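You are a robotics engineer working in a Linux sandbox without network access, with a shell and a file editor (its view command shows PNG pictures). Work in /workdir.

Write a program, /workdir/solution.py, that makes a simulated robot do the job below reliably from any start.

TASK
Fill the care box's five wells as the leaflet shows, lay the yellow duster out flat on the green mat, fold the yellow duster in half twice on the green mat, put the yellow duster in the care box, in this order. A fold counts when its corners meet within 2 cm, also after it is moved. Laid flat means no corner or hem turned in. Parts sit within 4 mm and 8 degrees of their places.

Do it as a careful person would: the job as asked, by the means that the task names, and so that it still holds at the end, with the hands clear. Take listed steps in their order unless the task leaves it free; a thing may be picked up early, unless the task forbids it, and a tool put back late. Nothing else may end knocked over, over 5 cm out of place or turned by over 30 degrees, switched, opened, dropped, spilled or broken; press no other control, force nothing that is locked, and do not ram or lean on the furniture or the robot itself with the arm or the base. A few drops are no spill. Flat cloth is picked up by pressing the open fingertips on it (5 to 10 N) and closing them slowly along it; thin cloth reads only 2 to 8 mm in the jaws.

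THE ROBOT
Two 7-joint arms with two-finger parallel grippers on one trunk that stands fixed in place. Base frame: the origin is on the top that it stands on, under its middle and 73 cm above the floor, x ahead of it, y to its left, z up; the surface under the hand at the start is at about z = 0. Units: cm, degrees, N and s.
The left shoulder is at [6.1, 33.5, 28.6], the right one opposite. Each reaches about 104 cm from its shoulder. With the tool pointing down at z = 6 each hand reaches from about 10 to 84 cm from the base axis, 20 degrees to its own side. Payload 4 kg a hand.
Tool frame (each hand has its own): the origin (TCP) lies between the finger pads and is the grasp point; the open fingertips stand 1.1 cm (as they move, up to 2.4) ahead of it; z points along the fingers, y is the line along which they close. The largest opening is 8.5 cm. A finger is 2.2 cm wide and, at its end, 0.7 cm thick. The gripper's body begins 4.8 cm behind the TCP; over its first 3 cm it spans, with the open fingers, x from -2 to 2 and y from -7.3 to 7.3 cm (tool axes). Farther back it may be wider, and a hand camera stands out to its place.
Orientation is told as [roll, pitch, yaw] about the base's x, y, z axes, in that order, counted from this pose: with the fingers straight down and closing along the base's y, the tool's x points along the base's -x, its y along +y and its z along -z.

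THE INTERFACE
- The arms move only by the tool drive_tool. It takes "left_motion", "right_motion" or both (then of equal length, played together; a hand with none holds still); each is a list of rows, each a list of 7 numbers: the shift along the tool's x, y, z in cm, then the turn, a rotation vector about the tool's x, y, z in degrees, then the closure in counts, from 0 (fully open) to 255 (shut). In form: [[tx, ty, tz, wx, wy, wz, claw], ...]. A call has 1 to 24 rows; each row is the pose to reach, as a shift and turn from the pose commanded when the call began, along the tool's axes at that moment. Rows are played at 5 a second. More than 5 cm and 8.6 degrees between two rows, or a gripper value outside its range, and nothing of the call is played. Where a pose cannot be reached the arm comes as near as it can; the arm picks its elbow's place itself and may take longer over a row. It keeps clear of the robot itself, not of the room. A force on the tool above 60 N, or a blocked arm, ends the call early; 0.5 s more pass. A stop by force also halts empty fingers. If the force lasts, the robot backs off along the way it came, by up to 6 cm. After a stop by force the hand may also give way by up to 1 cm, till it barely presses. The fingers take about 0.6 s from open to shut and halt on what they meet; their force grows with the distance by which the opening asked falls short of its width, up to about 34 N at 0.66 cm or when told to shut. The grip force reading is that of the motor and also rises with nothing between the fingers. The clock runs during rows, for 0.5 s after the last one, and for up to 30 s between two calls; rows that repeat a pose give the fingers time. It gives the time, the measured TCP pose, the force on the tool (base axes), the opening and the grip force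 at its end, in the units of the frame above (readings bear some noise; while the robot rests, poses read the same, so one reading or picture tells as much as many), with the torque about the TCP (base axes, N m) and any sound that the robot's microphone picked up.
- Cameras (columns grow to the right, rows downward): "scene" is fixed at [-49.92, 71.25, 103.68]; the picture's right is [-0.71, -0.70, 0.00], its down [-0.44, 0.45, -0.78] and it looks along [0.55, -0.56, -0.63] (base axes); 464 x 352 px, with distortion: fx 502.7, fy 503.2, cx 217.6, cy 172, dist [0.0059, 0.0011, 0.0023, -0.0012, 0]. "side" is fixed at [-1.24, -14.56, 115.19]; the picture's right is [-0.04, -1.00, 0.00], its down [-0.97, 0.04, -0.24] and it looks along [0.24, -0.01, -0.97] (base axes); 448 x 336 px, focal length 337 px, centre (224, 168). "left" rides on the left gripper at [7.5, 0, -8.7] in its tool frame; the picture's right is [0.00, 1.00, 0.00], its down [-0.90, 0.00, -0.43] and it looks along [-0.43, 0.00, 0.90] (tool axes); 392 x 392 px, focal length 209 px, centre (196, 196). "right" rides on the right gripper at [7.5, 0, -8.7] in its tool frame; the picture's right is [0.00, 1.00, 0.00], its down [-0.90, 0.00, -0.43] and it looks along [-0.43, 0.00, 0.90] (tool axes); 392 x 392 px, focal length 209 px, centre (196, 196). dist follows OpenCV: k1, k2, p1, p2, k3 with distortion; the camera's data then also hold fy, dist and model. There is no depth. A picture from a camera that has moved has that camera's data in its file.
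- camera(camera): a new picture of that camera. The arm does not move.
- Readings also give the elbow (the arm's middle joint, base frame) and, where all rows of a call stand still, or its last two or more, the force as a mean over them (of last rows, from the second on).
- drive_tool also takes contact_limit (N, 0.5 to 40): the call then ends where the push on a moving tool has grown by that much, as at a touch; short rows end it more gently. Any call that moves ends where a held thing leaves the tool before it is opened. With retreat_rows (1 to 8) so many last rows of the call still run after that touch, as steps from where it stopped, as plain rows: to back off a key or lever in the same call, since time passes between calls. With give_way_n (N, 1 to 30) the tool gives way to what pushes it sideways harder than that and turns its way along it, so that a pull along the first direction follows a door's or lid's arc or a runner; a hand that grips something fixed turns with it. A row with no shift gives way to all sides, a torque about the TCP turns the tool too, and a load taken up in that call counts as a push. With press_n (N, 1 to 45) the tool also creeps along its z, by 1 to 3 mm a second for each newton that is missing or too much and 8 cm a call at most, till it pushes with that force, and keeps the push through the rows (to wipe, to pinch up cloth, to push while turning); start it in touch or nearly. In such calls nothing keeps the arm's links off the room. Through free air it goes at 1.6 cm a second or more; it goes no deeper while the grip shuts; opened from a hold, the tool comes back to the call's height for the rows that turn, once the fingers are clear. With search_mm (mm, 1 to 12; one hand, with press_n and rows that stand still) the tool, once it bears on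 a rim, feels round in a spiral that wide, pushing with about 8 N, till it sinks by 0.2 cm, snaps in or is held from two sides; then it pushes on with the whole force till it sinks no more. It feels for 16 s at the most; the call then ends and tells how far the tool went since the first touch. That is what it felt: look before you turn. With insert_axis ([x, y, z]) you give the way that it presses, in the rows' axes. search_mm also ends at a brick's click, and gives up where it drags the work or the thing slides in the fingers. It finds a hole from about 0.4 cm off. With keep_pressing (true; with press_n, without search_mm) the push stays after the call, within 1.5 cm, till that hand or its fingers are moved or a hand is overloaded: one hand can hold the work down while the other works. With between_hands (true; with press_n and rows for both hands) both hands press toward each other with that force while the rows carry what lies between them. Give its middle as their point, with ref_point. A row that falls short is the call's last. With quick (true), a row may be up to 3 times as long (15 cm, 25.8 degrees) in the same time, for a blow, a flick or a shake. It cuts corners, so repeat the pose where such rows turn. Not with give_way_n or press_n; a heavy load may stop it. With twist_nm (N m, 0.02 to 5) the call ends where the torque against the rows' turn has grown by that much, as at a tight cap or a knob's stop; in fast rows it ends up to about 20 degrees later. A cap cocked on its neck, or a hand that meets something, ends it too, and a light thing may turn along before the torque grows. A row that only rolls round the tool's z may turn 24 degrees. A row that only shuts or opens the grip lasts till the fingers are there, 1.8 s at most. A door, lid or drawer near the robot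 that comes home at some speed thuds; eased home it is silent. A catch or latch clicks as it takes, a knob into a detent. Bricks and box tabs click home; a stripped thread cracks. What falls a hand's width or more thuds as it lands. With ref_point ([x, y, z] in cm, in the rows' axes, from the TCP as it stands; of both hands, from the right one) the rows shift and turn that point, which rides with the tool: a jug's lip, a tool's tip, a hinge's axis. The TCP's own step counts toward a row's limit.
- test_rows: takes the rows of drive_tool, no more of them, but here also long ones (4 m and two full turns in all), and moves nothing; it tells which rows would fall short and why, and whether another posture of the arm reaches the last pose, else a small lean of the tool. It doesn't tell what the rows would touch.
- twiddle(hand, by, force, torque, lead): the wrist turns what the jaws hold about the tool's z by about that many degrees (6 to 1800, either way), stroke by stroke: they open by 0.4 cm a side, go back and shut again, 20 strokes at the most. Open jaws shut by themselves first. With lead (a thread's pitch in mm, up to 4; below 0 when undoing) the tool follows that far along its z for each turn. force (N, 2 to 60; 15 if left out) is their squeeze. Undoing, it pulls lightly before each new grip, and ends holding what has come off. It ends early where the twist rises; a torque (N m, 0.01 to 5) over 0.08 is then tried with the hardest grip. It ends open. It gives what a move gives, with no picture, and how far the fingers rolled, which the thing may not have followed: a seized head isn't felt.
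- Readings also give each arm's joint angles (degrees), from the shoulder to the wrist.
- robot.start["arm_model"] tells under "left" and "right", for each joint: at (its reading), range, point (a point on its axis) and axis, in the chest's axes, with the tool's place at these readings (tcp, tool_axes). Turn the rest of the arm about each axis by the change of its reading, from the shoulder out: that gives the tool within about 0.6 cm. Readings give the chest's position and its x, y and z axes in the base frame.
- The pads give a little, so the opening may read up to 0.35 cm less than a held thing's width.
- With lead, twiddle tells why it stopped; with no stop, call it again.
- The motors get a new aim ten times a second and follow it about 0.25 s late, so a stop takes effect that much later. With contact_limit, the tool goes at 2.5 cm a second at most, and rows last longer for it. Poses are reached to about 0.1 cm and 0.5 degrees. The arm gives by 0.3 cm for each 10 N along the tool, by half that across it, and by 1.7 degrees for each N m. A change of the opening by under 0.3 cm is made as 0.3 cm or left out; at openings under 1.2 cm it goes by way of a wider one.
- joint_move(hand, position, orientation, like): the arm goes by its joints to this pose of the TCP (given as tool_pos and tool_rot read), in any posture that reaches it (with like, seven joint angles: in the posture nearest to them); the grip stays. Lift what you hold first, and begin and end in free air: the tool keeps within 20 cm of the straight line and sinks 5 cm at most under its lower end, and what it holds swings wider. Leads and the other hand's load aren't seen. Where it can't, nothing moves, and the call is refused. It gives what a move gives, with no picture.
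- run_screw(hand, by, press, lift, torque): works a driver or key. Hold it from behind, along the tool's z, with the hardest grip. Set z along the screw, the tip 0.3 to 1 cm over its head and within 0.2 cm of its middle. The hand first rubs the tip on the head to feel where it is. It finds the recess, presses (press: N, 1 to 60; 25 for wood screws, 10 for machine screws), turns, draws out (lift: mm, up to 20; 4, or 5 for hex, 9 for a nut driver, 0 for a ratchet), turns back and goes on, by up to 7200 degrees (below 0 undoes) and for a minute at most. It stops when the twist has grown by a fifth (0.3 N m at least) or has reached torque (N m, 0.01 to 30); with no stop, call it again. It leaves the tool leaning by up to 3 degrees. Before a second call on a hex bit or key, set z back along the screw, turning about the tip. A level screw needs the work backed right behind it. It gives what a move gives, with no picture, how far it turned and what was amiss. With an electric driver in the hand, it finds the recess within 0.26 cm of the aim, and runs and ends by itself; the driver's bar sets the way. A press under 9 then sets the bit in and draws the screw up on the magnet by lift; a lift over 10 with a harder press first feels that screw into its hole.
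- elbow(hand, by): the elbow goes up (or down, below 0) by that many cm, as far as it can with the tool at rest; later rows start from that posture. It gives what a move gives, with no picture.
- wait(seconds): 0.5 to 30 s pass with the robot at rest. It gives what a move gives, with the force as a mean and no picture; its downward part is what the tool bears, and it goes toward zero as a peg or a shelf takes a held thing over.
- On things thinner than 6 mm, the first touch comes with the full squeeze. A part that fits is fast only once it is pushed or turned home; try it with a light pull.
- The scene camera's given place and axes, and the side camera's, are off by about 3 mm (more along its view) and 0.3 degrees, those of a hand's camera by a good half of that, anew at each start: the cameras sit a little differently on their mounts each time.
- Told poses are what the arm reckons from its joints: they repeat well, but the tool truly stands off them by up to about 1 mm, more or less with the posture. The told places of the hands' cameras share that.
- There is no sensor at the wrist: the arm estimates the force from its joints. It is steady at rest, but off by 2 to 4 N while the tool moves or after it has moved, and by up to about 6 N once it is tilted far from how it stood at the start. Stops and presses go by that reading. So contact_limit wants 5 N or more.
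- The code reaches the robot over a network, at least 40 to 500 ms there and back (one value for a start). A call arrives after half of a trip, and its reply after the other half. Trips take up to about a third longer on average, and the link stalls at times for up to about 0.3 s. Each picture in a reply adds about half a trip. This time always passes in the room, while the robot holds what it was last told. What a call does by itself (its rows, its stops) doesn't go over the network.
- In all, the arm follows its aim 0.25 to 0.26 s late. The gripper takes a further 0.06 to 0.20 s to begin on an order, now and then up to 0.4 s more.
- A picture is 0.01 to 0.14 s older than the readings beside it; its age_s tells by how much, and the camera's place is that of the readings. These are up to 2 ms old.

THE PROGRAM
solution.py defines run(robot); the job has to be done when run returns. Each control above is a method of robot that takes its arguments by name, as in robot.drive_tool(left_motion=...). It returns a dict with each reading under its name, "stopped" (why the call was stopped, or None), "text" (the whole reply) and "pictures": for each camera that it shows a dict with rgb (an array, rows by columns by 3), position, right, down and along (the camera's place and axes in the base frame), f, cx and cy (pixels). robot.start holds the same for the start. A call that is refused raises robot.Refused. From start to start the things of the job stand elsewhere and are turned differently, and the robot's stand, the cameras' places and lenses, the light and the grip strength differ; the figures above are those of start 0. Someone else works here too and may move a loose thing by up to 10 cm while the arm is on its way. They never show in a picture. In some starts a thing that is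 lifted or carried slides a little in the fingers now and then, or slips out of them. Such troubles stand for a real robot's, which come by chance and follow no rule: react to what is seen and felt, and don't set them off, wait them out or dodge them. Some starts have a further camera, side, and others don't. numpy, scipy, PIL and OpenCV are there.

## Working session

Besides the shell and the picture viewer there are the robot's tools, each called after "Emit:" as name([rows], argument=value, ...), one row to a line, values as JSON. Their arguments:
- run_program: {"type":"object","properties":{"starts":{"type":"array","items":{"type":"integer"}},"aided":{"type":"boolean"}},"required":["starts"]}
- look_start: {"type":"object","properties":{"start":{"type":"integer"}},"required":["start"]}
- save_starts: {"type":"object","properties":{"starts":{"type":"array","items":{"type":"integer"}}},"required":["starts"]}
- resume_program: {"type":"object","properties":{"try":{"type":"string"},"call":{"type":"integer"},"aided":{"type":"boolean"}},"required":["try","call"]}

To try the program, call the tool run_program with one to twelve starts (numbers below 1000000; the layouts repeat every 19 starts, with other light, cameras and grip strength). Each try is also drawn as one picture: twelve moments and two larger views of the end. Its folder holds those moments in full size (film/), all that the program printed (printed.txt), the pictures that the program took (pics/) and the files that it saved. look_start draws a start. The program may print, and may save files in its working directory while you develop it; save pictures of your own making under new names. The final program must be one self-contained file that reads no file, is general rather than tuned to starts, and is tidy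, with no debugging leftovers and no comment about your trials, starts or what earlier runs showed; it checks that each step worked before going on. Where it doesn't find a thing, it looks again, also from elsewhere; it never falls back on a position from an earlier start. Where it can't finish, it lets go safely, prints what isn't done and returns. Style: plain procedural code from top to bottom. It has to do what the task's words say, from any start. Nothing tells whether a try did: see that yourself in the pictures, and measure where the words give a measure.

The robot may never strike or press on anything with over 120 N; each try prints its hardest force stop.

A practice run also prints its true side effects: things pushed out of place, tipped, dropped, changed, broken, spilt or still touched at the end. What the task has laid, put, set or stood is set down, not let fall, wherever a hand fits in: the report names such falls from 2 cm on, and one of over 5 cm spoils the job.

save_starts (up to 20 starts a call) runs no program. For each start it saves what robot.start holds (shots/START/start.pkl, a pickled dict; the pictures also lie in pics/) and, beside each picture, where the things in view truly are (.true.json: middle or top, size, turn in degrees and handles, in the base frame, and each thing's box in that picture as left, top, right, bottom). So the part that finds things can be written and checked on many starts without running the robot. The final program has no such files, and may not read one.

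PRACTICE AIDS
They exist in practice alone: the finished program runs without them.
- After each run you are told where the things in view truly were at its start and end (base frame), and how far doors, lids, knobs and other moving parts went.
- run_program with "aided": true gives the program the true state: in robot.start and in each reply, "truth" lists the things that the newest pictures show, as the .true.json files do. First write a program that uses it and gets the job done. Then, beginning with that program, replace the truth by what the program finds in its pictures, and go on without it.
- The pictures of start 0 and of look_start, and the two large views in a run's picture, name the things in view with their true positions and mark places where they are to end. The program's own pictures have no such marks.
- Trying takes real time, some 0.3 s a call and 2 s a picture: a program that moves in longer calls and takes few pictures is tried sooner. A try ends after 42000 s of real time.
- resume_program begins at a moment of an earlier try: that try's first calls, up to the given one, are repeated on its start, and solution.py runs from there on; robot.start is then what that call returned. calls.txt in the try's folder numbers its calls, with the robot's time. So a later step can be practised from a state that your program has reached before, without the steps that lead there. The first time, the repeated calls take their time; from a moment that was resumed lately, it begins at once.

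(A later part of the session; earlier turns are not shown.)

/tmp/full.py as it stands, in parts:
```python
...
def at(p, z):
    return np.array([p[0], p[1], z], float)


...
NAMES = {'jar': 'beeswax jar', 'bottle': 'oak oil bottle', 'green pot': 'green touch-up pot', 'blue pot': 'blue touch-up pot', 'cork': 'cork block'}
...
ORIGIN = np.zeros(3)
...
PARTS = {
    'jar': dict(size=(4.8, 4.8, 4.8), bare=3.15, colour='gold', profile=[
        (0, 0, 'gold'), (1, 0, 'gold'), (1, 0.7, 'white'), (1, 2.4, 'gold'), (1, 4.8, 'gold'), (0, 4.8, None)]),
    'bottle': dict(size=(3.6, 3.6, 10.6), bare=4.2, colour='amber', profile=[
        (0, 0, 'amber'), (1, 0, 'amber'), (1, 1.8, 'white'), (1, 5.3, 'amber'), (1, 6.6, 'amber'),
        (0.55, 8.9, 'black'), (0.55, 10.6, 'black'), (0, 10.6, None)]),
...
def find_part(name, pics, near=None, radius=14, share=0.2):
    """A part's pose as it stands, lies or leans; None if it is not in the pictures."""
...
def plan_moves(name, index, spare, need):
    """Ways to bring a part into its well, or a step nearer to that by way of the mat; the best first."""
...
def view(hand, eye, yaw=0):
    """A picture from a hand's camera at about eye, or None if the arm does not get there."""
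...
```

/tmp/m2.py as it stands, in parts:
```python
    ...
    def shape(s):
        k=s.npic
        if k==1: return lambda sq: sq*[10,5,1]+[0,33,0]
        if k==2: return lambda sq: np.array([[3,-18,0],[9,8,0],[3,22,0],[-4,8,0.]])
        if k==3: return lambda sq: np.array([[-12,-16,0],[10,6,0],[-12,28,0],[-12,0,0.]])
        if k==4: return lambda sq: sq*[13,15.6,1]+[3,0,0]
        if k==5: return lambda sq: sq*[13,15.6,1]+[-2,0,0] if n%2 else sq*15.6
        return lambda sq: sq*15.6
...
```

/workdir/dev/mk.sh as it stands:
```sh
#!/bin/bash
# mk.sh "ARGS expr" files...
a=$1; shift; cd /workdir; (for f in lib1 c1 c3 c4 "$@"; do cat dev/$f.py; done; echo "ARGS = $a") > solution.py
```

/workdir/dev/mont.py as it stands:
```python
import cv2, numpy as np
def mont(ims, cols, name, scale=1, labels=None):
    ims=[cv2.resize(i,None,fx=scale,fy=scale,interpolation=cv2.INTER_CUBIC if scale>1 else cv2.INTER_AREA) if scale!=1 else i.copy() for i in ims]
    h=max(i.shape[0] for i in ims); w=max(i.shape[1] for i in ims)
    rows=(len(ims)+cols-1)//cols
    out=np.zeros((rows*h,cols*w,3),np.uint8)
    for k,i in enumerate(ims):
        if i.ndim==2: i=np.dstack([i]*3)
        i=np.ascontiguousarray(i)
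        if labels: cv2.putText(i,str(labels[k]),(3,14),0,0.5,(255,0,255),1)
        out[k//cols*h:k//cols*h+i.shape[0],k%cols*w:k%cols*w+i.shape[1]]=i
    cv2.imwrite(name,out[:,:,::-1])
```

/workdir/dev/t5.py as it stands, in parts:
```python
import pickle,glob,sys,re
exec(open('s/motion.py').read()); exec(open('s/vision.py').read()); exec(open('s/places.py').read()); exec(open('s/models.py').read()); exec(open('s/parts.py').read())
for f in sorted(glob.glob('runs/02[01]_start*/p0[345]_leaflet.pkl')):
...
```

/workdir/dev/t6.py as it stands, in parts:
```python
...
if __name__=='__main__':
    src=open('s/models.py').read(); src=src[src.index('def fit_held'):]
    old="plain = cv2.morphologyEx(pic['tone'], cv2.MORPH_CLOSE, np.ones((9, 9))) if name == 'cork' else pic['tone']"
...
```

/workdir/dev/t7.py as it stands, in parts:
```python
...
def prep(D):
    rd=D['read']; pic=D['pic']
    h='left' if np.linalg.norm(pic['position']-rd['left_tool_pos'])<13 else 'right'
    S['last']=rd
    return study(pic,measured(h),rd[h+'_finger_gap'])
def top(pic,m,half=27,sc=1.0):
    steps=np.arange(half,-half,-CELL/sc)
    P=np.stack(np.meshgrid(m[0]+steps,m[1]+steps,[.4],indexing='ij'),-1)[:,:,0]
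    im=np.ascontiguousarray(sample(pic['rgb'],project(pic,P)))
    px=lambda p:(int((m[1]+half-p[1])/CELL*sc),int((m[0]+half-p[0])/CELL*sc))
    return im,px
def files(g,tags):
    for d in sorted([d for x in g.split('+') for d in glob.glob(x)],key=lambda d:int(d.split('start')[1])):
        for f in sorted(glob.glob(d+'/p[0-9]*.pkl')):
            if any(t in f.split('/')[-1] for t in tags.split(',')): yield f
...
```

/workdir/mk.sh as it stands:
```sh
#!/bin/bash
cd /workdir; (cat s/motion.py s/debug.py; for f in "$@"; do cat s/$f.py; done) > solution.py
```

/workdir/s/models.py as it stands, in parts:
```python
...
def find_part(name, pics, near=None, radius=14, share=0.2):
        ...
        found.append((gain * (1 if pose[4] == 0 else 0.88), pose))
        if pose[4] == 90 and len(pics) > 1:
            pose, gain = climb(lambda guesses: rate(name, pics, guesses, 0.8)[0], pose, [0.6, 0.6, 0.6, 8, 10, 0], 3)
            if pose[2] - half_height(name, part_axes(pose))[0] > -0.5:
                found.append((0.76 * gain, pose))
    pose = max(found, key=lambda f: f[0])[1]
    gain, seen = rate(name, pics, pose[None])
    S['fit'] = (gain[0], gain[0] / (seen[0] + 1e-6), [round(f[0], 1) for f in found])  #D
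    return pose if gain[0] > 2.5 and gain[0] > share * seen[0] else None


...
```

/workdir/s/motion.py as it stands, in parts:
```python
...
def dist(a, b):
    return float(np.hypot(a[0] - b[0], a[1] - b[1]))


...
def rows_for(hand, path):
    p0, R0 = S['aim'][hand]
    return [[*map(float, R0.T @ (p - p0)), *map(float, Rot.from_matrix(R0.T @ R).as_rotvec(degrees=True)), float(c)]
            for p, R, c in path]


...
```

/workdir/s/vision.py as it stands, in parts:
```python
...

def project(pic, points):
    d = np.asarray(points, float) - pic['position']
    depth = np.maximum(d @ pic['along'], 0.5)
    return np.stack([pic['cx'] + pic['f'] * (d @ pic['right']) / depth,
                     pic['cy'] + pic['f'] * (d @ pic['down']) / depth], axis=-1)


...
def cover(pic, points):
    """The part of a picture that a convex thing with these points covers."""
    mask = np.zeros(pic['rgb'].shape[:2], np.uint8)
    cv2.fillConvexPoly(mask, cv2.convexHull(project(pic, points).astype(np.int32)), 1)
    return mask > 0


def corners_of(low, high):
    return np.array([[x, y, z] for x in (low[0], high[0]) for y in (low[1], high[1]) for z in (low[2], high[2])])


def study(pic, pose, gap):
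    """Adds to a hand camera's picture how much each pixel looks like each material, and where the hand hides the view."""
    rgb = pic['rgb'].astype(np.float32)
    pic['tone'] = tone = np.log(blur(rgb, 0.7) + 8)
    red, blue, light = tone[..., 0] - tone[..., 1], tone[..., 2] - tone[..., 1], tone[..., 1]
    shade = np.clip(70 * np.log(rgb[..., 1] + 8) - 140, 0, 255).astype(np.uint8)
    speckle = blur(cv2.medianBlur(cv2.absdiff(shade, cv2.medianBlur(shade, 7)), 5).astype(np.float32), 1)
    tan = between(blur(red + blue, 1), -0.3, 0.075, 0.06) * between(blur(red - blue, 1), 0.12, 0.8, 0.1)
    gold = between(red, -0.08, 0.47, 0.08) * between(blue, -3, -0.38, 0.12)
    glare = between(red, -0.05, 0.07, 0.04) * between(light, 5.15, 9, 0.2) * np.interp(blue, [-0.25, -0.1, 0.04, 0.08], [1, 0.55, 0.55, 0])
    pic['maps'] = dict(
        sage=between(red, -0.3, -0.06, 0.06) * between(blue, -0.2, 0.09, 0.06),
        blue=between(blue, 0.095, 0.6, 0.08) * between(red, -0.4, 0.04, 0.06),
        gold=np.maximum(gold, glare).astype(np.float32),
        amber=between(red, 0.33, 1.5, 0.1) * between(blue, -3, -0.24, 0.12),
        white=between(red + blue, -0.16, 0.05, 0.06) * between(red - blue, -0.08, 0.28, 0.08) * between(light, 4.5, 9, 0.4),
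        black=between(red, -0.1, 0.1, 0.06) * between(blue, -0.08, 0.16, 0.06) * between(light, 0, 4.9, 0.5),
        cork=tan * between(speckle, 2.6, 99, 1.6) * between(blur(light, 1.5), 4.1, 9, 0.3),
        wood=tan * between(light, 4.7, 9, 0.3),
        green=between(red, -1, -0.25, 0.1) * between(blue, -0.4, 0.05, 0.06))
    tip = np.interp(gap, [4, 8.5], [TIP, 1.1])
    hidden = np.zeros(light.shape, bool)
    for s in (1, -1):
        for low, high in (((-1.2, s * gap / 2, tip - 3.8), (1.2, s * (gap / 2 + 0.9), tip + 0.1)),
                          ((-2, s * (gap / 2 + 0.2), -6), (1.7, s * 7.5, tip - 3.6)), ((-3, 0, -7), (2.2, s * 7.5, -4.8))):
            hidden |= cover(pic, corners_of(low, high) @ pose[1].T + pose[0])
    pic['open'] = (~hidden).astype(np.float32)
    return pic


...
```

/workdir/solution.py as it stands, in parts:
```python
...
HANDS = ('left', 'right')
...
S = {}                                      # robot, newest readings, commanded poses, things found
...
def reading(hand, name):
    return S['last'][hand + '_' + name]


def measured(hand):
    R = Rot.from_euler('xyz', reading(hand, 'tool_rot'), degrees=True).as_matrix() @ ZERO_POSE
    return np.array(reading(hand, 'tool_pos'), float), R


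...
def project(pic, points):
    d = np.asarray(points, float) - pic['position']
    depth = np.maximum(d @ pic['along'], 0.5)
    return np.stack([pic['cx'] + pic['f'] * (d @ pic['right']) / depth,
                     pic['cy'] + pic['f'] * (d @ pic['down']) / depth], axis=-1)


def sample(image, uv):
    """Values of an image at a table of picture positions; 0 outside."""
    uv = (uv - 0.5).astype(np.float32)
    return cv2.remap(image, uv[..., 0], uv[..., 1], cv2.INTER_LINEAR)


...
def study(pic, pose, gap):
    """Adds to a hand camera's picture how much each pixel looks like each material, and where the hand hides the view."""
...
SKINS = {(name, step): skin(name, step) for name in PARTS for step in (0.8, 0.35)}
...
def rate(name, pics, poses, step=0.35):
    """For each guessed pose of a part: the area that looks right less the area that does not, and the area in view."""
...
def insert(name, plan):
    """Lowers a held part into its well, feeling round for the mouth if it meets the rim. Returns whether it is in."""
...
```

View /workdir/v/a.png

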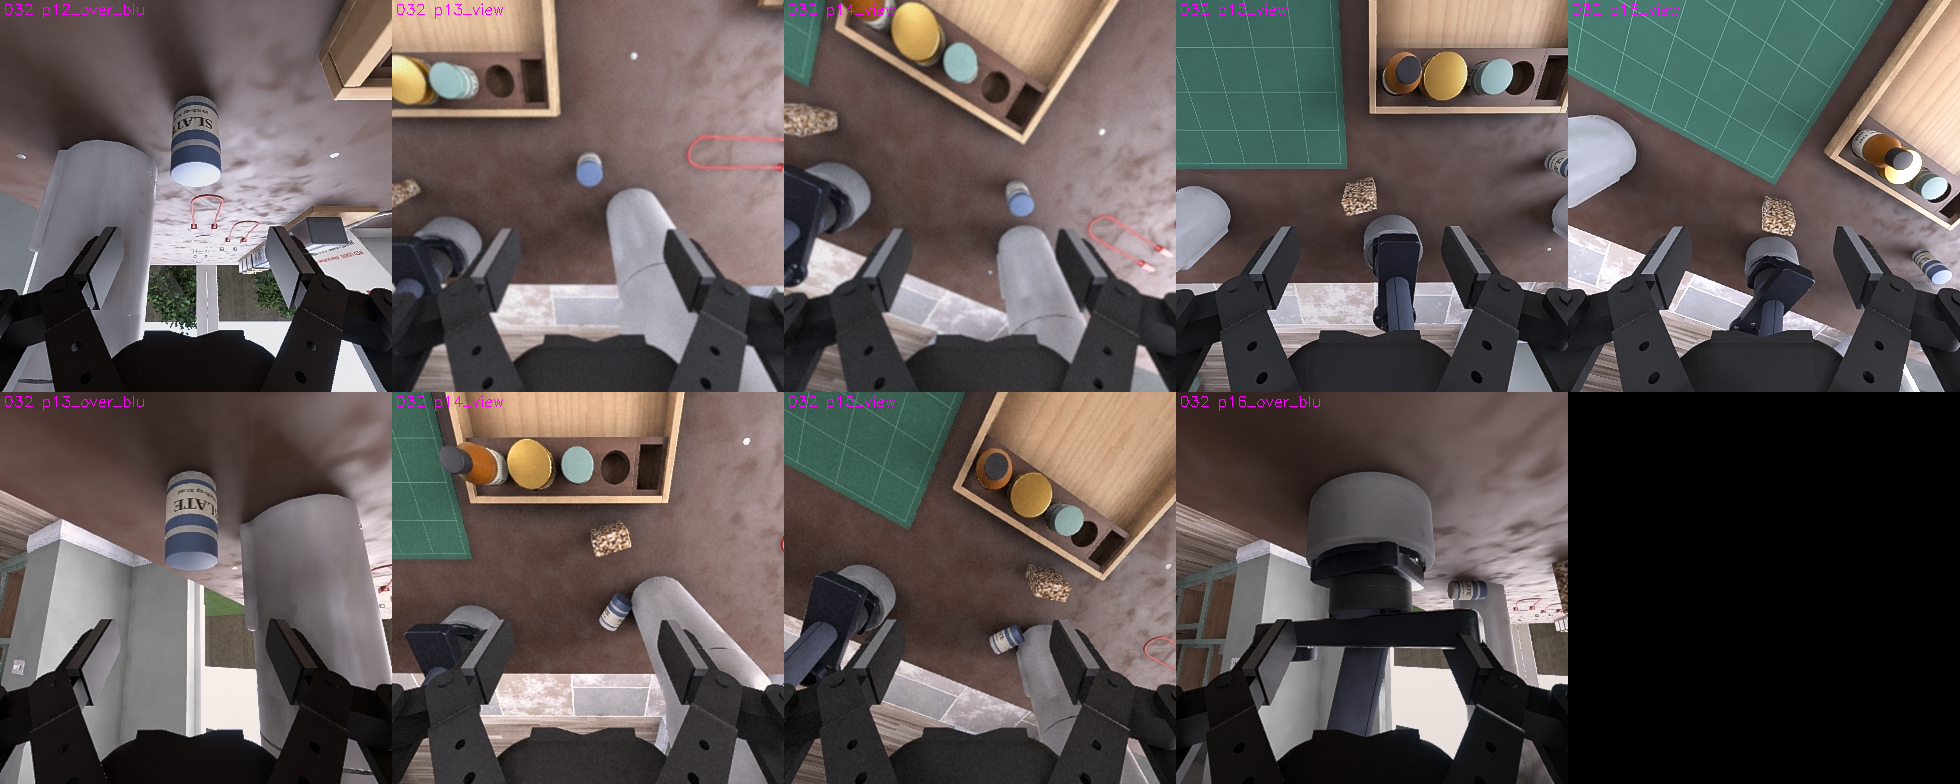

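```bash
cd /workdir && ./mk.sh vision places models parts cloth fold main && cat > /tmp/t.py <<'E'
import pickle,glob,sys
sys.path.insert(0,'/workdir')
import solution as so, numpy as np
from solution import *
def load(f):
    d=pickle.load(open(f,'rb')); S['last']=d['read']
    cam=min(HANDS,key=lambda h:np.linalg.norm(measured(h)[0]-d['pic']['position']))
    d['pic']={k:(np.array(v) if isinstance(v,list) else v) for k,v in d['pic'].items()}
    return study(d['pic'],measured(cam),reading(cam,'finger_gap')),d
if __name__=='__main__':
  S['mat']=(np.array([34.5,28.5,0]),0); S['box']=(np.array([36,-8.5,0]),0)
  for n in ('12_over_blu','13_view','14_view'):
    pic,d=load('/workdir/runs/032_start28/p%s.pkl'%n)
    pose=np.array([[14.9,-25.3,2.8,0,0,0]])
    print(n,rate('blue pot',[pic],pose))
    pl,no,ma=SKINS['blue pot',0.35]; P=pl+pose[0,:3]; vis=((pic['position']-P)*no).sum(1)>0
    uv=project(pic,P)[None]
    for z0,z1 in ((0,0.4),(0.4,0.8),(0.8,3.3),(3.3,4),(4,4.5),(4.5,5.59),(5.59,6)):
        k=vis&(P[:,2]>=z0)&(P[:,2]<z1)
        if k.any():
            t=np.median(sample(pic['tone'],uv)[0][k],axis=0)
            print('  ',z0,ma[k][0],'map %.2f'%sample(pic['maps'][ma[k][0]],uv)[0][k].mean(),'red %.2f blue %.2f light %.2f'%(t[0]-t[1],t[2]-t[1],t[1]))
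E
cp /tmp/t.py dev/ld.py; python3 /tmp/t.py; ls dev
```

```text
12_over_blu (array([5.08]), array([54.8]))
   0 white map 0.00 red 0.16 blue -0.00 light 3.78
   0.4 blue map 0.01 red 0.04 blue 0.04 light 4.38
   0.8 white map 0.46 red 0.04 blue 0.01 light 4.70
   3.3 blue map 0.73 red -0.10 blue 0.26 light 4.30
   4 white map 0.06 red 0.03 blue 0.12 light 4.53
   4.5 blue map 0.85 red -0.15 blue 0.28 light 4.37
   5.59 blue map 0.35 red -0.03 blue 0.06 light 5.45
13_view (array([11.7]), array([16.69]))
   0 white map 0.17 red 0.15 blue 0.00 light 4.57
   0.4 blue map 0.00 red 0.12 blue 0.00 light 4.62
   0.8 white map 0.42 red 0.05 blue -0.00 light 5.02
   3.3 blue map 0.15 red 0.01 blue -0.01 light 5.11
   4 white map 0.21 red 0.02 blue 0.03 light 5.05
   4.5 blue map 0.52 red -0.01 blue 0.08 light 4.98
   5.59 blue map 0.99 red -0.16 blue 0.27 light 5.02
14_view (array([12.75]), array([19.71]))
   0 white map 0.03 red 0.14 blue -0.01 light 4.42
   0.4 blue map 0.00 red 0.11 blue 0.02 light 4.56
   0.8 white map 0.61 red 0.03 blue -0.01 light 4.99
   3.3 blue map 0.05 red 0.02 blue 0.02 light 5.01
   4 white map 0.05 red -0.00 blue 0.08 light 4.93
   4.5 blue map 0.73 red -0.03 blue 0.16 light 4.86
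   5.59 blue map 1.00 red -0.13 blue 0.25 light 5.05
c1.py
c2.py
c3.py
c4.py
c5.py
cloth_032.py
cloth_v1.py
cloth_v2.py
cloth_v3.py
crop.py
data.py
e1.py
e10.py
e11.py
e12.py
e13.py
e2.py
e3.py
e4.py
e5.py
e6.py
e7.py
e8.py
e9.py
fv.py
kin.py
ld.py
lib0.py
lib1.py
mk.sh
mock.py
mock2.py
mock3.py
mock4.py
mock5.py
mock6.py
mont.py
pm.py
sol_032.py
stats.pkl
stats.py
stats2.py
t1.py
t10.py
t11.py
t12.py
t13.py
t14.py
t15.py
t16.py
t17.py
t18.py
t19.py
t2.py
t20.py
t21.py
t3.py
t4.py
t5.py
t6.py
t7.py
t8.py
t9.py
```

```bash
cd /workdir && python3 - <<'E'
import re
s=open('s/vision.py').read()
s=s.replace('''    mask = np.zeros(pic['rgb'].shape[:2], np.uint8)
    cv2.fillConvexPoly(mask, cv2.convexHull(project(pic, points).astype(np.int32)), 1)
    return mask > 0
''','''    mask, ahead = np.zeros(pic['rgb'].shape[:2], np.uint8), points[(points - pic['position']) @ pic['along'] > 0]
    if len(ahead):
        cv2.fillConvexPoly(mask, cv2.convexHull(project(pic, ahead).astype(np.int32)), 1)
    return mask > 0
''')
s=s.replace('''    pic['open'] = (~hidden).astype(np.float32)
''','''    for low, high in MAST:
        hidden |= cover(pic, corners_of(low, high))
    pic['open'] = (~hidden).astype(np.float32)
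''')
s=s.replace('''def project(pic''','''MAST = (((-3, -3, 5), (3, 3, 9)), ((-11, -2.7, 8), (6.5, 2.7, 11)),
        *(((-0.3 * z - 4, -2.2, 10 + z), (-0.3 * z + 2.5, 2.2, 15 + z)) for z in range(0, 30, 5)))


def project(pic''',1)
s=s.replace("and where the hand hides the view.","and where the robot hides the view.")
open('s/vision.py','w').write(s)
s=open('s/models.py').read()
s=s.replace('''    return pose if gain[0] > 2.5 and gain[0] > share * seen[0] else None''','''    expected = near is not None and dist(pose, near) < 1
    return pose if gain[0] > max(2.5, (0.05 if expected else share) * seen[0]) and dist(pose, ORIGIN) > 5.5 else None''')
open('s/models.py','w').write(s)
s=open('s/motion.py').read()
s=s.replace('''    p0, R0 = S['aim'][hand]
    return [[*map(float, R0.T @ (p - p0)), *map(float, Rot.from_matrix(R0.T @ R).as_rotvec(degrees=True)), float(c)]
            for p, R, c in path]
''','''    """Rows for poses, counted from the commanded one; a turn past half a circle goes on the same way round."""
    (p0, R0), rows, spin = S['aim'][hand], [], np.zeros(3)
    for p, R, closure in path:
        short = Rot.from_matrix(R0.T @ R).as_rotvec(degrees=True)
        spin = min(short, short - 360 * short / max(np.linalg.norm(short), 1e-9), key=lambda v: np.linalg.norm(v - spin))
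        rows.append([float(value) for value in (*R0.T @ (p - p0), *spin, closure)])
    return rows
''')
open('s/motion.py','w').write(s)
E
./mk.sh vision places models parts cloth fold main; cat > /tmp/t.py <<'E'
import sys; sys.path.insert(0,'/workdir/dev')
from ld import *
from mont import mont
ims=[]
for f in ['032_start28/p13_view','032_start28/p15_view','032_start28/p16_view','032_start32/p14_view','032_start32/p15_view','032_start32/p16_over_blu','032_start32/p18_view','032_start32/p19_view','032_start20/p04_survey','032_start21/p05_survey']:
    pic,d=load('/workdir/runs/'+f+'.pkl'); im=pic['rgb'].copy(); e=cv2.morphologyEx(pic['open'],cv2.MORPH_GRADIENT,np.ones((2,2)))>0; im[e]=(255,0,0); im[(pic['maps']['blue']>0.5)&(pic['open']>0)]=(0,255,255); ims.append(im)
mont(ims,5,'/workdir/v/a.png',1)
E
python3 /tmp/t.py
```

```text
(no output)
```

View /workdir/v/a.png

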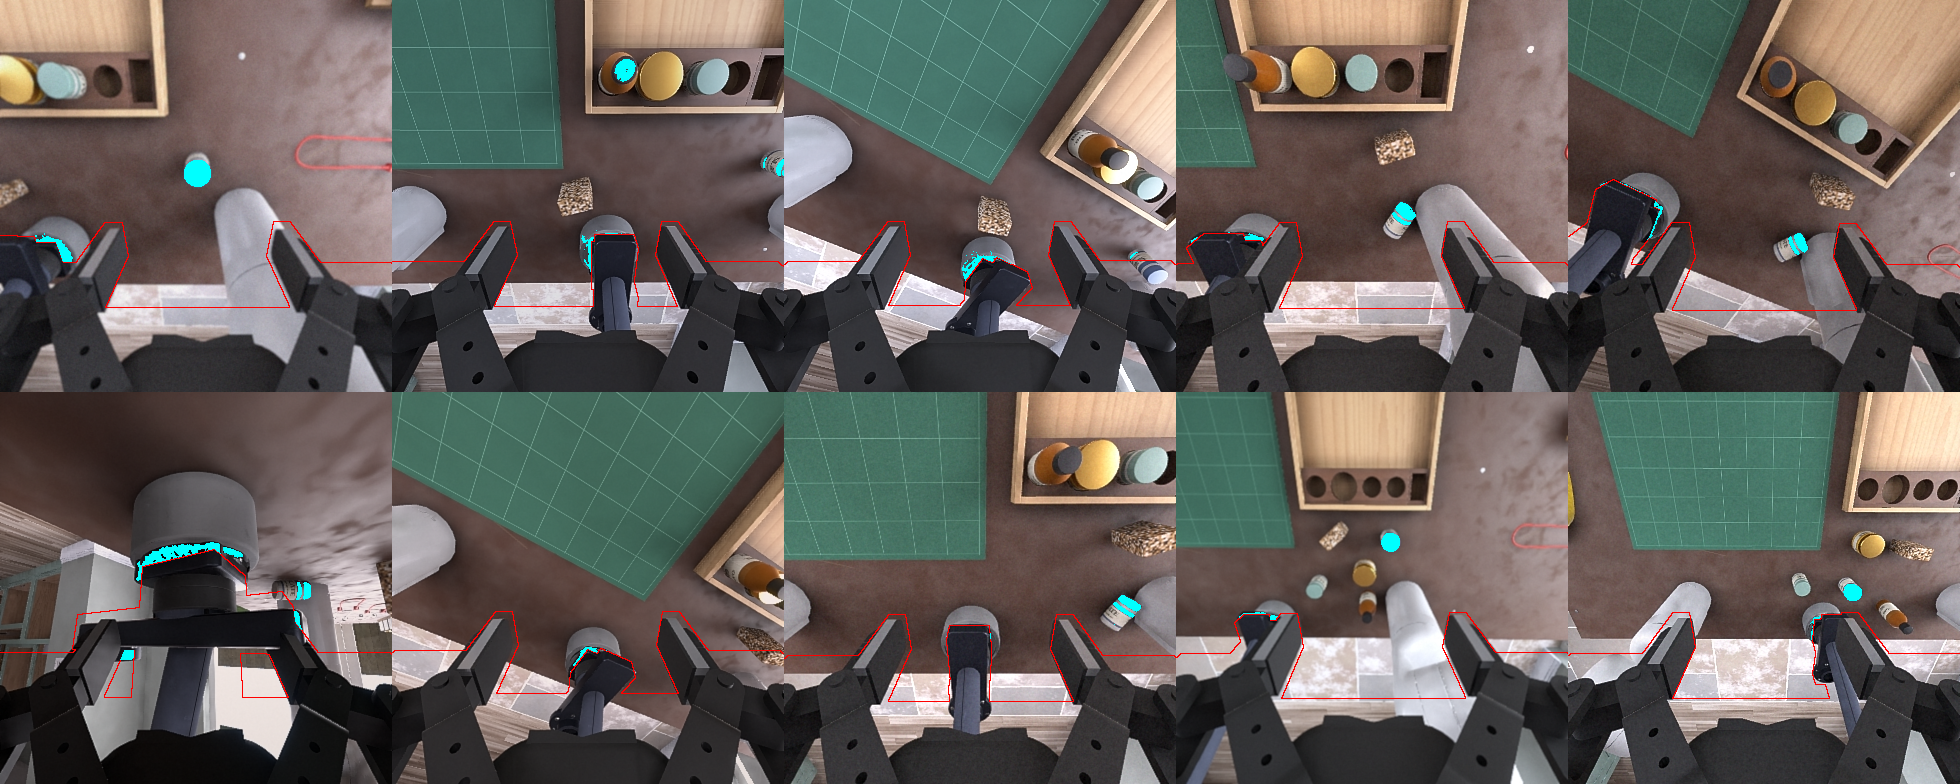

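```bash
cd /workdir && sed -i 's/((-3, -3, 5), (3, 3, 9))/((-3.8, -3.8, 4), (3.8, 3.8, 8))/' s/vision.py && ./mk.sh vision places models parts cloth fold main; cat > dev/e14.py <<'E'
import sys; sys.path.insert(0,'/workdir/dev')
from ld import *
bad=0;n=0
for d in sorted(glob.glob('/workdir/runs/032_*')):
    fs=sorted(glob.glob(d+'/p[0-9]*.pkl'),key=lambda f:int(f.split('/')[-1][1:].split('_')[0]))
    T={}; first=[]; views=[]
    for f in fs:
        tag=f.split('/')[-1].split('_',1)[1][:-4]
        if tag=='heap': break
        pic,D=load(f)
        for t in D['truth'] or []: T[t['name']+(' top' if 'top' in t else '')]=t
        if 'green mat top' in T and 'care box' in T: S['mat']=(at(T['green mat top']['top'],0),0); S['box']=(at(T['care box']['centre'],0),0)
        def chk(name,pose):
            global bad,n
            t=T[NAMES[name]]; n+=1
            if pose is None or dist(pose,t['centre'])>0.7: bad+=1; print(f[14:],name,pose,t['centre'],t['tilt'],S['fit'])
        if tag in('first','survey'):
            first.append(pic)
            if len(first)==4:
                for name in PARTS: chk(name,find_part(name,first))
        if tag.startswith('over'):
            name=[k for k in PARTS if k[:3]==tag[5:]][0]; t=T[NAMES[name]]
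            chk(name,find_part(name,[pic],np.array([*t['centre'],0,0,0]),13,0.4))
        views=views+[pic] if tag=='view' else []
        if len(views)==2 and d[-2:] in('28','32'): chk('blue pot',find_part('blue pot',views))
print(bad,n)
S['parts']={'blue pot':np.array([4.5,-25.6,1.7,-28,90,0]),'cork':np.array([13,-24,3.5,20,0,0])}; S['mat']=(np.array([39.5,18.5,0]),0); S['box']=(np.array([41,-18.5,0]),0)
for a in (-28,152,62):
    S['parts']['blue pot'][3]=a
    for sp,ne in ((2.2,.3),(1,-.4)): print(a,[(p['hand'],p['goal'],round(p['cost']),p['tilt']) for p in plan_moves('blue pot',3,sp,ne)[:4]])
E
time python3 dev/e14.py
```

```text
032_start22/p05_survey.pkl jar None [27.3, -42.5, 2.4] 0 (np.float64(11.948452988463576), np.float64(0.18781708214457074), [11.9, 5.6, 8.0, 8.0])
032_start22/p05_survey.pkl bottle None [14.6, -27.8, 5.3] 0 (np.float64(7.044278984071882), np.float64(0.17334473908994785), [7.0, -3.6, -7.8, -7.8])
032_start26/p05_survey.pkl cork [ 54.75 -12.88   4.3   69.     0.     0.  ] [36.1, -39.4, 3.5] 0 (np.float64(65.58189966791754), np.float64(0.7337756445756268), [65.6, 60.9, 58.0, 53.4, 51.0])
032_start26/p17_over_cor.pkl cork None [36.1, -39.4, 3.5] 0 (np.float64(26.31315467138515), np.float64(0.798040579264567), [26.3, 0.0, 8.3, 4.0])
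032_start26/p20_over_cor.pkl cork [ 39.25 -45.75   3.5  111.     0.     0.  ] [36.1, -39.4, 3.5] 0 (np.float64(413.2099934853554), np.float64(0.4724301290797626), [413.2, 177.0, 73.4])
032_start28/p12_over_blu.pkl blue pot None [14.9, -25.3, 2.8] 0 (np.float64(11.267489108183526), np.float64(0.32139843645411653), [6.2, -1.2, 9.9, -1.0])
032_start32/p05_survey.pkl cork [50.38 -8.19  3.5  59.    0.    0.  ] [17.7, -23.7, 3.5] 0 (np.float64(53.54072562951164), np.float64(0.6778849127596814), [53.5, 51.1, 48.4, 51.2, 49.3])
7 130
-28 []
-28 []
152 []
152 [('left', 'stand', 60, 60), ('left', 'stand', 74, -40), ('left', 'lie', 135, -40), ('left', 'lie', 157, 60)]
62 []
62 [('left', 'lie', 102, 60), ('left', 'lie', 108, -40)]
real	0m37.685s
user	0m36.030s
sys	0m1.616s
```

```bash
cd /workdir && for s in 36 24; do echo == $s; grep "LAY\|pinched\| area\|taut\|RESULT" runs/032_start$s/log.txt | cut -c1-120 | sed 's/sides, cuts//; s/|[ 0-9]*|[0-9]*//' | awk '{printf "%s ", $0} /area/{print ""}' | sed 's/\[ *[0-9.]*\] //2g; s/gap [0-9.]* F [0-9]*//g' | cut -c1-230 | head -36; done; cat dev/t8.py
```

```text
== 36
[198.8] area 289  [ 9.7 20.7 16.8 30.7] [2.4 2.1 3.6 2.4] 
[209.4] pinched  area 330  [28.3 15.9 28.2 11.5] [4.6 0.7 0.1 2.4] 
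[230.6] LAY span 25.7 to 180 var 4.2 7 0.3 pinched [0.32, 0.15] [0.32, 0.12]  pinched  taut 25.7 -> 27.4 area 722  [31.3 21.  30.6 26.6] [0.2 1.5 1.  0.9] 
[280.8] LAY span 27.0 to 0 var 4.2 7 -0.1 pinched [0.2, 0.24] [0.2, 0.24]  area 926  [31.1 30.3 30.2 30.8] [2.2 0.6 0.4 1. ] 
[331.7] area 941  [30.8 30.  31.2 31.3] [2.3 0.6 0.1 0.5] 
[338.2] LAY span 27.2 to 180 var 4.2 7 -0.1 pinched [0.24, 0.24] [0.24, 0.24]  area 923  [30.7 29.2 31.6 30.7] [2.5 0.7 0.6 0.4] 
[389.4] area 928  [30.4 29.1 31.5 31.3] [2.  0.8 0.3 0.5] 
[398.6] LAY span 27.1 to 180 var 4.2 7 -0.1 pinched [0.24, 0.24] [0.24, 0.24]  area 930  [29.7 31.1 31.5 30.3] [0.7 0.4 0.8 2.1] 
[448.7] area 939  [30.2 30.7 31.3 30.7] [0.4 0.4 0.4 1.6] 
[454.1] LAY span 26.9 to 180 var 4.2 7 -0.1 pinched [0.71, 0.24] [0.2, 0.24]  area 903  [30.5 29.8 31.1 29.6] [2.1 1.3 0.5 0.4] 
[490.0] LAY span 25.7 to 180 var 4.2 7 -0.1 pinched [0.24, 0.68] [0.24, 0.24]  taut 25.7 -> 27.2 area 914  [30.2 30.  31.1 30.5] [0.8 0.3 1.3 2.2] 
[525.6] LAY span 25.6 to 180 var 4.2 7 -0.1 pinched [0.65, 0.24] [0.24, 0.24]  taut 25.6 -> 26.5 area 917  [30.7 29.8 30.6 30.8] [2.4 1.1 0.4 0.8] 
[595.1] area 946  [30.5 30.4 31.3 31.2] [2.  0.7 0.3 0.3] 
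[602.3] LAY span 27.3 to 0 var 4.2 7 -0.1 pinched [0.24, 0.24] [0.24, 0.24]  area 928  [31.5 30.3 30.2 30.9] [2.1 2.4 0.8 0.5] 
[652.9] area 934  [31.4 29.5 30.5 31.3] [0.6 2.  0.3 0.3] 
[662.3] LAY span 27.3 to 180 var 4.2 7 -0.1 pinched [0.24, 0.24] [0.24, 0.24]  area 919  [30.1 30.6 31.6 29.6] [2.2 1.  0.1 0.5] 
[713.5] area 935  [30.1 30.6 31.7 30.6] [2.1 0.5 0.7 0.6] 
[720.9] LAY span 26.6 to 0 var 4.2 7 -0.1 pinched [0.24, 0.24] [0.24, 0.24]  taut 26.6 -> 27.2 area 935  [31.4 30.5 30.3 31.1] [2.3 1.7 0.5 0.9] 
[777.6] area 941  [31.1 29.9 31.  31.4] [0.7 2.3 0.5 0.4] 
[786.9] LAY span 26.9 to 180 var 4.2 7 -0.1 pinched [0.24, 0.53] [0.24, 0.24]  area 906  [30.1 29.8 31.4 29.6] [2.2 0.4 0.2 0.8] 
[820.2] LAY span 26.0 to 180 var 4.2 7 -0.1 pinched [0.24, 0.59] [0.24, 0.24]  taut 26.0 -> 26.9 area 915  [30.7 30.2 31.  30. ] [0.7 0.2 1.3 2.1] 
[878.3] area 942  [30.5 31.3 31.3 30.2] [0.4 0.2 0.4 2.2] 
[888.5] LAY span 27.3 to 180 var 4.2 7 -0.1 pinched [0.48, 0.27] [0.24, 0.24]  area 903  [30.8 29.9 30.4 30.1] [2.4 1.5 0.3 1. ] 
[923.4] LAY span 25.7 to 180 var 4.2 7 -0.1 pinched [0.24, 0.24] [0.2, 0.24]  taut 25.7 -> 27.2 area 896  [30.3 30.1 31.  29. ] [1.1 0.1 0.5 2.3] 
[955.8] LAY span 25.4 to 180 var 4.2 7 -0.1 pinched [0.56, 0.32] [0.24, 0.32]  taut 25.4 -> 26.8 area 882  [30.8 29.5 30.8 28.7] [2.2 1.1 0.6 1.3] 
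[995.5] LAY span 25.0 to 180 var 4.2 7 -0.1 pinched [0.2, 0.27] [0.2, 0.27]  taut 25.0 -> 25.7 area 889  [30.5 30.4 30.9 28.3] [0.9 0.7 0.8 2.2] 
[1026.6] LAY span 26.9 to 180 var 4.2 7 -0.1 pinched [0.24, 0.65] [0.24, 0.24]  area 870  [30.1 28.5 31.5 28.4] [2.3 1.1 0.2 0.8] 
[1060.8] LAY span 25.8 to 180 var 4.2 7 -0.1 pinched [0.8, 0.27] [0.8, 0.27]  taut 25.8 -> 27.6 area 927  [30.5 31.7 31.5 29. ] [0.8 0.3 1.1 2.3] 
[1116.5] area 931  [30.1 31.3 31.6 29.7] [0.4 0.  0.7 2.3] 
[1122.3] LAY span 27.3 to 180 var 4.2 7 -0.1 pinched [0.48, 0.24] [0.24, 0.24]  area 911  [30.4 30.2 30.6 30.3] [2.5 1.2 0.4 0.8] 
[1156.9] LAY span 26.1 to 180 var 4.2 7 -0.1 pinched [0.27, 0.83] [0.27, 0.71]  taut 26.1 -> 27.3 area 871  [30.4 28.8 31.  28.4] [0.9 0.1 0.9 2.3] 
[1193.9] LAY span 25.4 to 180 var 4.2 7 -0.1 pinched [0.65, 0.24] [0.24, 0.24]  taut 25.4 -> 25.9 area 835  [28.4 29.1 29.8 28.8] [2.2 1.1 0.7 0.7] 
[1233.8] LAY span 25.1 to 180 var 4.2 7 -0.1 pinched [0.83, 0.27] [0.27, 0.27]  taut 25.1 -> 25.9 area 867  [30.2 29.8 30.1 28.4] [0.9 0.1 0.3 2.4] 
[1268.8] LAY span 25.9 to 180 var 4.2 7 -0.1 pinched [0.77, 0.27] [0.2, 0.27]  taut 25.9 -> 26.9 area 827  [28.3 28.4 29.6 29.6] [2.2 1.9 0.2 0.4] 
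[1308.6] LAY span 25.6 to 180 var 4.2 7 -0.1 pinched [0.88, 0.71] [0.41, 0.71]  taut 25.6 -> 26.6 area 828  [30.3 29.2 31.  25.6] [1.  0.2 1.4 2.2] 
[1344.8] LAY span 25.2 to 180 var 4.2 7 -0.1 pinched [0.68, 0.53] [0.24, 0.24]  taut 25.2 -> 26.0 area 835  [27.7 29.8 29.1 29.8] [2.2 1.5 0.6 0.5] 
== 24
[211.6] area 279  [ 9.  23.3 15.1 30.8] [1.4 3.5 3.6 2.6] 
[224.1] pinched  area 382  [45.8 21.2 23.9 13.2] [6.4 0.5 5.8 0.2] 
[249.1] LAY span 21.8 to 180 var 4.2 7 0.3 pinched [0.12, 0.75] [0.12, 0.68]  pinched  taut 21.8 -> 23.1 area 439  [51.4 39.1  1.4 20.6] [8.9 0.6 0.5 0.9] 
[299.2] LAY span 26.0 to 0 var 2.8 5 0 pinched [0.2, 0.15] [0.2, 0.15]  pinched  taut 26.0 -> 29.2 area 508  [38.4 33.8 31.1 86.1] [ 3.1  0.5  5.1 41. ] 
[348.5] LAY span 26.5 to 180 var 3 4 1.2 pinched [0.15, 0.2] [0.15, 0.2]  pinched  pinched  pinched  taut 26.5 -> 28.8 area 585  [20.8 21.6 26.8 28.3] [0.3 0.9 0.6 0.7] 
[423.9] LAY span 23.4 to 0 var 4.2 7 0.3 pinched [0.45, 0.53] [0.25, 0.35]  taut 23.4 -> 24.7 area 853  [26.9 31.  28.7 30.1] [0.5 0.8 0.9 0.4] 
[468.6] LAY span 26.4 to 180 var 4.2 7 -0.1 pinched [0.25, 0.25] [0.25, 0.25]  taut 26.4 -> 27.7 area 954  [31.5 30.4 30.5 31.2] [0.4 0.1 0.3 0.7] 
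[532.4] area 973  [31.1 31.2 31.  31.4] [0.2 0.  0.4 0.5] 
[550.6] LAY span 27.8 to 0 var 4.2 7 -0.1 pinched [0.25, 0.15] [0.25, 0.15]  pinched  area 931  [31.5 30.7 31.2 29.1] [0.5 0.2 0.2 1.7] 
[619.6] area 966  [31.2 31.1 31.3 30.9] [0.2 0.1 0.3 1.8] 
[628.6] LAY span 27.7 to 180 var 4.2 7 -0.1 pinched [0.53, 0.25] [0.25, 0.25]  area 943  [31.3 30.6 31.1 30.2] [0.4 0.5 0.4 1.7] 
[692.5] area 960  [31.2 30.9 31.3 30.7] [0.3 0.5 0.5 1.5] 
[701.3] LAY span 27.6 to 0 var 4.2 7 -0.1 pinched [0.4, 0.25] [0.25, 0.25]  area 941  [31.3 30.5 31.2 30.3] [0.6 0.6 0.5 2.4] 
[783.5] area 961  [31.1 31.  31.3 30.9] [0.3 0.5 0.5 1.7] 
[792.3] LAY span 27.5 to 180 var 4.2 7 -0.1 pinched [0.25, 0.4] [0.25, 0.25]  area 933  [31.2 30.  31.2 30.1] [0.3 0.3 0.6 1.6] 
[858.9] area 951  [31.3 30.4 31.3 30.7] [0.3 0.3 0.5 1.7] 
[866.2] LAY span 26.3 to 180 var 4.2 7 -0.1 pinched [0.25, 0.28] [0.25, 0.28]  taut 26.3 -> 26.9 area 901  [31.5 31.6 30.2 28.1] [1.8 1.2 2.3 0.4] 
[913.1] LAY span 26.9 to 0 var 4.2 7 -0.1 pinched [0.28, 0.25] [0.28, 0.25]  area 936  [31.4 31.  30.7 30. ] [2.8 0.6 0.5 0.4] 
[974.4] area 966  [31.3 31.7 30.9 30.7] [1.  0.8 0.2 0.3] 
[982.8] LAY span 27.4 to 180 var 4.2 7 -0.1 pinched [0.53, 0.25] [0.25, 0.25]  area 932  [31.4 30.3 31.  30.1] [1.2 0.3 2.2 0.3] 
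[1050.4] area 945  [31.  31.6 30.8 29.8] [0.9 0.8 0.4 0.3] 
[1050.4] RESULT flat pinched [0.25, 0.25] [0.25, 0.25]  area 497  [31.  15.9 32.4 15.4] [0.2 0.5 0.6 0.1] 
[1083.4] RESULT fold1 [0.9, 1.4, 30.3, 31.1, 31.2, 32.0] pinched [0.35, 0.4] [0.25, 0.2]  pinched  pinched  area 271  [20.4 17.7 14.2 15.6] [3.6 0.  0.1 1.4] 
[1166.2] RESULT fold2 [1.2, 1.3, 9.6, 9.6, 10.3, 10.4] area 266  [20.4 18.1 14.3 15. ] [4.1 0.1 0.2 1. ] 
[1197.5] pinched  area 277  [23.6 20.1 22.3 10.3] [0.8 2.1 0.1 3.4] 
[1225.1] LAY span 23.4 to 180 var 4.2 7 0.3 pinched [0.53, 0.6] [0.28, 0.45]  taut 23.4 -> 26.6 area 352  [29.2 28.1 25.2  1.7] [4.8 1.1 0.2 0.1] 
[1268.0] LAY span 23.0 to 0 var 2.8 5 0 pinched [0.28, 0.4] [0.28, 0.28]  taut 23.0 -> 26.3 area 544  [30.8 34.1 25.   9.9] [3.8 1.9 0.8 0.4] 
[1309.4] LAY span 25.9 to 180 var 4.2 7 0.3 pinched [0.45, 0.25] [0.25, 0.25]  taut 25.9 -> 27.3 area 862  [30.6 29.2 30.8 26.6] [0.8 0.7 0.2 0.1] 
[1357.8] LAY span 27.0 to 0 var 4.2 7 -0.1 pinched [0.15, 0.4] [0.15, 0.25]  pinched  area 931  [31.4 30.7 31.4 28.9] [1.1 0.7 0.7 0.3] 
[1410.5] LAY span 27.3 to 180 var 4.2 7 -0.1 pinched [0.25, 0.2] [0.2, 0.2]  area 914  [30.3 31.7 31.2 28.5] [1.  1.5 0.6 1.3] 
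[1449.5] LAY span 27.1 to 0 var 4.2 7 -0.1 pinched [0.25, 0.25] [0.25, 0.25]  area 946  [31.  30.6 31.4 30.7] [1.2 1.3 0.9 0.9] 
[1518.6] area 968  [31.  31.6 31.5 30.4] [0.1 0.8 0.6 0.5] 
[1518.6] RESULT flat pinched [0.25, 0.25] [0.25, 0.25]  area 501  [31.7 15.9 32.  15.6] [0.1 0.9 0.5 0.1] 
[1553.6] RESULT fold1 [1.2, 1.7, 30.6, 30.9, 31.4, 31.7] pinched [0.53, 0.28] [0.53, 0.28]  pinched  area 254  [16.  16.1 15.9 15.7] [0.2 0.6 0.3 0.3] 
[1617.6] RESULT fold2 [0.8, 1.4, 1.5, 1.7, 1.7, 1.8] pinched  area 253  [15.3 15.8 17.1 15.7] [0.6 0.8 0.9 0.1] 
[1636.7] RESULT stow [0.4, 1.4, 1.5, 1.9, 2.9, 2.9] 
# rows = starts, columns = looks
exec(open('dev/t7.py').read().split("if __name__")[0])
sc=float(sys.argv[3]); half=float(sys.argv[4]) if len(sys.argv)>4 else 24
rows={}
for f in files(sys.argv[1],sys.argv[2]):
    D=pickle.load(open(f,'rb')); pic=prep(D); t=[t for t in D['truth'] or [] if 'duster' in t['name']]
    m=t[0]['centre'] if t else pic['position']*[1,1,0]
    im,px=top(pic,m,half,sc)
    if t:
        for k,c in enumerate(t[0]['own_corners']): cv2.drawMarker(im,px(c),[(255,0,0),(0,0,255),(255,0,255),(0,0,0)][k],0,7)
    n=f.split('start')[1].split('/')[0]
    if os.path.exists(os.path.dirname(f)+'/log.txt'):
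        L=open(os.path.dirname(f)+'/log.txt').read().split('\n'); now=D['read']['clock']
        import re
        for l in L:
            g=re.match(r'\[ *([\d.]+)\|.*?(TURN|DRAG|GRIPS) (.*)',l)
            if g and now-.5<float(g[1])<now+14:
                for v in re.findall(r'\[([^\[\]\(]*)\]',g[3]):
                    cv2.circle(im,px([float(x) for x in v.split()]),4,(255,255,255),1)
    cv2.putText(im,n+' '+f.split('/')[-1][4:-4]+(' %d'%(100*t[0]['lies_open']) if t else ''),(3,12),0,.42,(255,255,255),1); rows.setdefault(n,[]).append(im)
w=max(len(r) for r in rows.values())
mont([i for r in rows.values() for i in r+[r[0]*0]*(w-len(r))],w,'v/a.png')
```

```bash
cd /workdir && cat > dev/t22.py <<'E'
# close top views of each own corner over time
exec(open('dev/t7.py').read().split("if __name__")[0])
rows=[]
for spec in sys.argv[1:]:
    run,k,a,b=spec.split(':'); k=int(k); row=[]
    for f in files('runs/'+run,'op,smooth')[int(a):int(b)]:
        D=pickle.load(open(f,'rb')); pic=prep(D); t=[t for t in D['truth'] or [] if 'duster' in t['name']][0]
        c=t['own_corners'][k]; im,px=top(pic,c,6,1.0); s=200/im.shape[0]; q=px(c); im=cv2.resize(im,(200,200),interpolation=cv2.INTER_CUBIC); cv2.circle(im,(int(q[0]*s),int(q[1]*s)),2,(255,0,0),-1)
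        cv2.putText(im,f.split('/')[-1][1:-4]+' z%.1f'%c[2],(3,12),0,.42,(255,255,255),1); row.append(im)
    rows+=row+[row[0]*0]*(9-len(row))
mont(rows,9,'v/a.png')
E
sed -n 1,30p dev/t7.py; grep "op duster\|smooth duster" runs/032_start36/log.txt | sed -n 1,9p | cut -c1-140; grep "op duster\|smooth duster" runs/032_start24/log.txt | sed -n 6,16p | cut -c1-140
```

```text
import os,sys,glob,pickle; sys.path.insert(0,'dev')
for f in ('motion','debug','vision','places','models','parts','cloth'): exec(open(f's/{f}.py').read())
from mont import mont
def prep(D):
    rd=D['read']; pic=D['pic']
    h='left' if np.linalg.norm(pic['position']-rd['left_tool_pos'])<13 else 'right'
    S['last']=rd
    return study(pic,measured(h),rd[h+'_finger_gap'])
def top(pic,m,half=27,sc=1.0):
    steps=np.arange(half,-half,-CELL/sc)
    P=np.stack(np.meshgrid(m[0]+steps,m[1]+steps,[.4],indexing='ij'),-1)[:,:,0]
    im=np.ascontiguousarray(sample(pic['rgb'],project(pic,P)))
    px=lambda p:(int((m[1]+half-p[1])/CELL*sc),int((m[0]+half-p[0])/CELL*sc))
    return im,px
def files(g,tags):
    for d in sorted([d for x in g.split('+') for d in glob.glob(x)],key=lambda d:int(d.split('start')[1])):
        for f in sorted(glob.glob(d+'/p[0-9]*.pkl')):
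            if any(t in f.split('/')[-1] for t in tags.split(',')): yield f
if __name__=='__main__':
  ims=[];lab=[]; S['held']=[]
  for f in files(sys.argv[1],sys.argv[4]):
    D=pickle.load(open(f,'rb')); pic=prep(D); t=[t for t in D['truth'] or [] if 'duster' in t['name']]
    m=t[0]['centre'] if t else pic['position']*[1,1,0]
    t0=time.time(); sh=trace(pic,m); dt=time.time()-t0
    im,px=top(pic,m,27,float(sys.argv[3]))
    if sh:
        o=sh['outline']
        for p,c in zip(o[::2],sh['creases'][::2]): cv2.circle(im,px(p),1,(int(min(255,c*1200)),0,int(max(0,255-c*1200))),-1)
        for k in tips(o): cv2.circle(im,px(o[k]),4,(255,255,255),1)
        if len(sys.argv)>5:
[223.3| 807|169] op duster [[42.3, 34.1, 0.3], [39.4, 30.7, 1.5], [34.9, 2.5, 0.9], [38.8, 27.3, 1.8]] 4.3 0.36
[273.3|1276|188] op duster [[42.3, 37.9, 0.9], [29.0, 30.9, 0.3], [24.3, 1.5, 0.8], [50.0, 7.7, 0.4]] 3.5 0.75
[304.0|1595|202] op duster [[54.3, 31.0, 0.3], [24.1, 32.0, 0.3], [25.9, 1.3, 1.7], [55.9, 3.2, 0.4]] 1.9 0.96
[331.7|1755|217] smooth duster [[54.8, 29.3, 0.3], [24.3, 30.0, 0.3], [26.6, -1.3, 1.1], [57.7, 1.3, 0.3]] 2.1 0.98
[360.8|1995|231] op duster [[50.6, 31.5, 0.3], [20.9, 34.1, 0.3], [21.9, 3.3, 0.3], [52.7, 3.7, 0.3]] 2.6 0.95
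[389.4|2154|246] smooth duster [[52.7, 28.3, 0.3], [22.8, 31.6, 0.3], [23.0, 0.5, 0.4], [54.3, 0.6, 0.3]] 1.8 0.97
[421.6|2426|261] op duster [[50.2, 4.3, 0.3], [53.5, 34.4, 0.3], [22.7, 34.4, 0.4], [23.0, 2.9, 0.3]] 1.9 0.96
[448.7|2581|276] smooth duster [[52.3, 1.0, 1.3], [56.3, 30.7, 0.3], [25.0, 31.6, 0.3], [24.4, 0.0, 0.3]] 1.8 0.97
[483.8|2911|290] op duster [[50.7, 30.4, 1.4], [21.4, 33.3, 0.3], [22.9, 3.0, 1.6], [52.2, 2.9, 0.3]] 1.9 0.93
[498.5|3294|224] op duster [[23.3, 17.8, 1.3], [54.0, 19.0, 0.7], [52.8, 50.6, 0.3], [22.1, 48.1, 1.0]] 1.3 0.97
[532.4|3414|239] smooth duster [[22.9, 22.1, 0.6], [53.9, 23.5, 0.7], [53.0, 55.0, 0.3], [21.8, 53.4, 0.6]] 1.0 0.99
[586.2|3693|259] op duster [[28.6, 14.9, 0.7], [56.8, 19.5, 0.8], [56.1, 49.0, 0.3], [25.5, 46.0, 0.6]] 1.9 0.95
[619.6|3827|274] smooth duster [[27.5, 17.5, 0.5], [57.6, 22.4, 0.8], [56.0, 52.1, 0.3], [24.8, 49.0, 0.4]] 1.4 0.99
[659.8|4085|288] op duster [[23.6, 18.1, 0.4], [53.5, 20.6, 0.8], [54.1, 50.3, 0.3], [23.8, 49.4, 0.4]] 1.6 0.96
[692.5|4269|303] smooth duster [[22.9, 23.0, 0.3], [53.5, 25.3, 0.7], [53.6, 55.2, 0.3], [23.0, 54.4, 0.3]] 1.3 0.98
[734.0|4684|317] op duster [[28.0, 15.1, 0.3], [57.0, 20.4, 0.3], [55.6, 49.6, 0.3], [25.8, 46.6, 0.3]] 1.5 0.96
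[783.5|4907|334] smooth duster [[26.7, 20.1, 0.3], [56.9, 24.1, 0.6], [55.6, 54.0, 0.3], [25.0, 51.7, 0.3]] 1.5 0.98
[824.6|5192|348] op duster [[23.9, 17.6, 0.3], [53.6, 20.3, 0.6], [53.7, 50.2, 0.3], [23.8, 48.9, 0.5]] 1.7 0.95
[858.9|5340|363] smooth duster [[27.2, 14.4, 0.3], [56.8, 17.2, 0.3], [56.3, 46.9, 0.3], [25.5, 45.8, 0.3]] 1.4 0.97
[897.8|5713|378] op duster [[52.3, 13.8, 0.3], [53.1, 44.2, 0.5], [23.3, 46.6, 0.3], [26.0, 18.0, 0.3]] 3.1 0.92
```

```bash
cd /workdir && sed -i "1s/.*/import os,sys,glob,pickle; sys.path.insert(0,'dev')/; s/'parts','cloth'): exec/'parts','cloth','fold'): exec/" dev/t7.py && python3 dev/t22.py 032_start36:0:2:11 032_start36:2:2:11 032_start24:1:5:14 032_start24:3:5:14
```

```text
Traceback (most recent call last):
  File "/workdir/dev/t22.py", line 6, in <module>
    for f in files('runs/'+run,'op,smooth')[int(a):int(b)]:
             ~~~~~~~~~~~~~~~~~~~~~~~~~~~~~~^^^^^^^^^^^^^^^
TypeError: 'generator' object is not subscriptable
```

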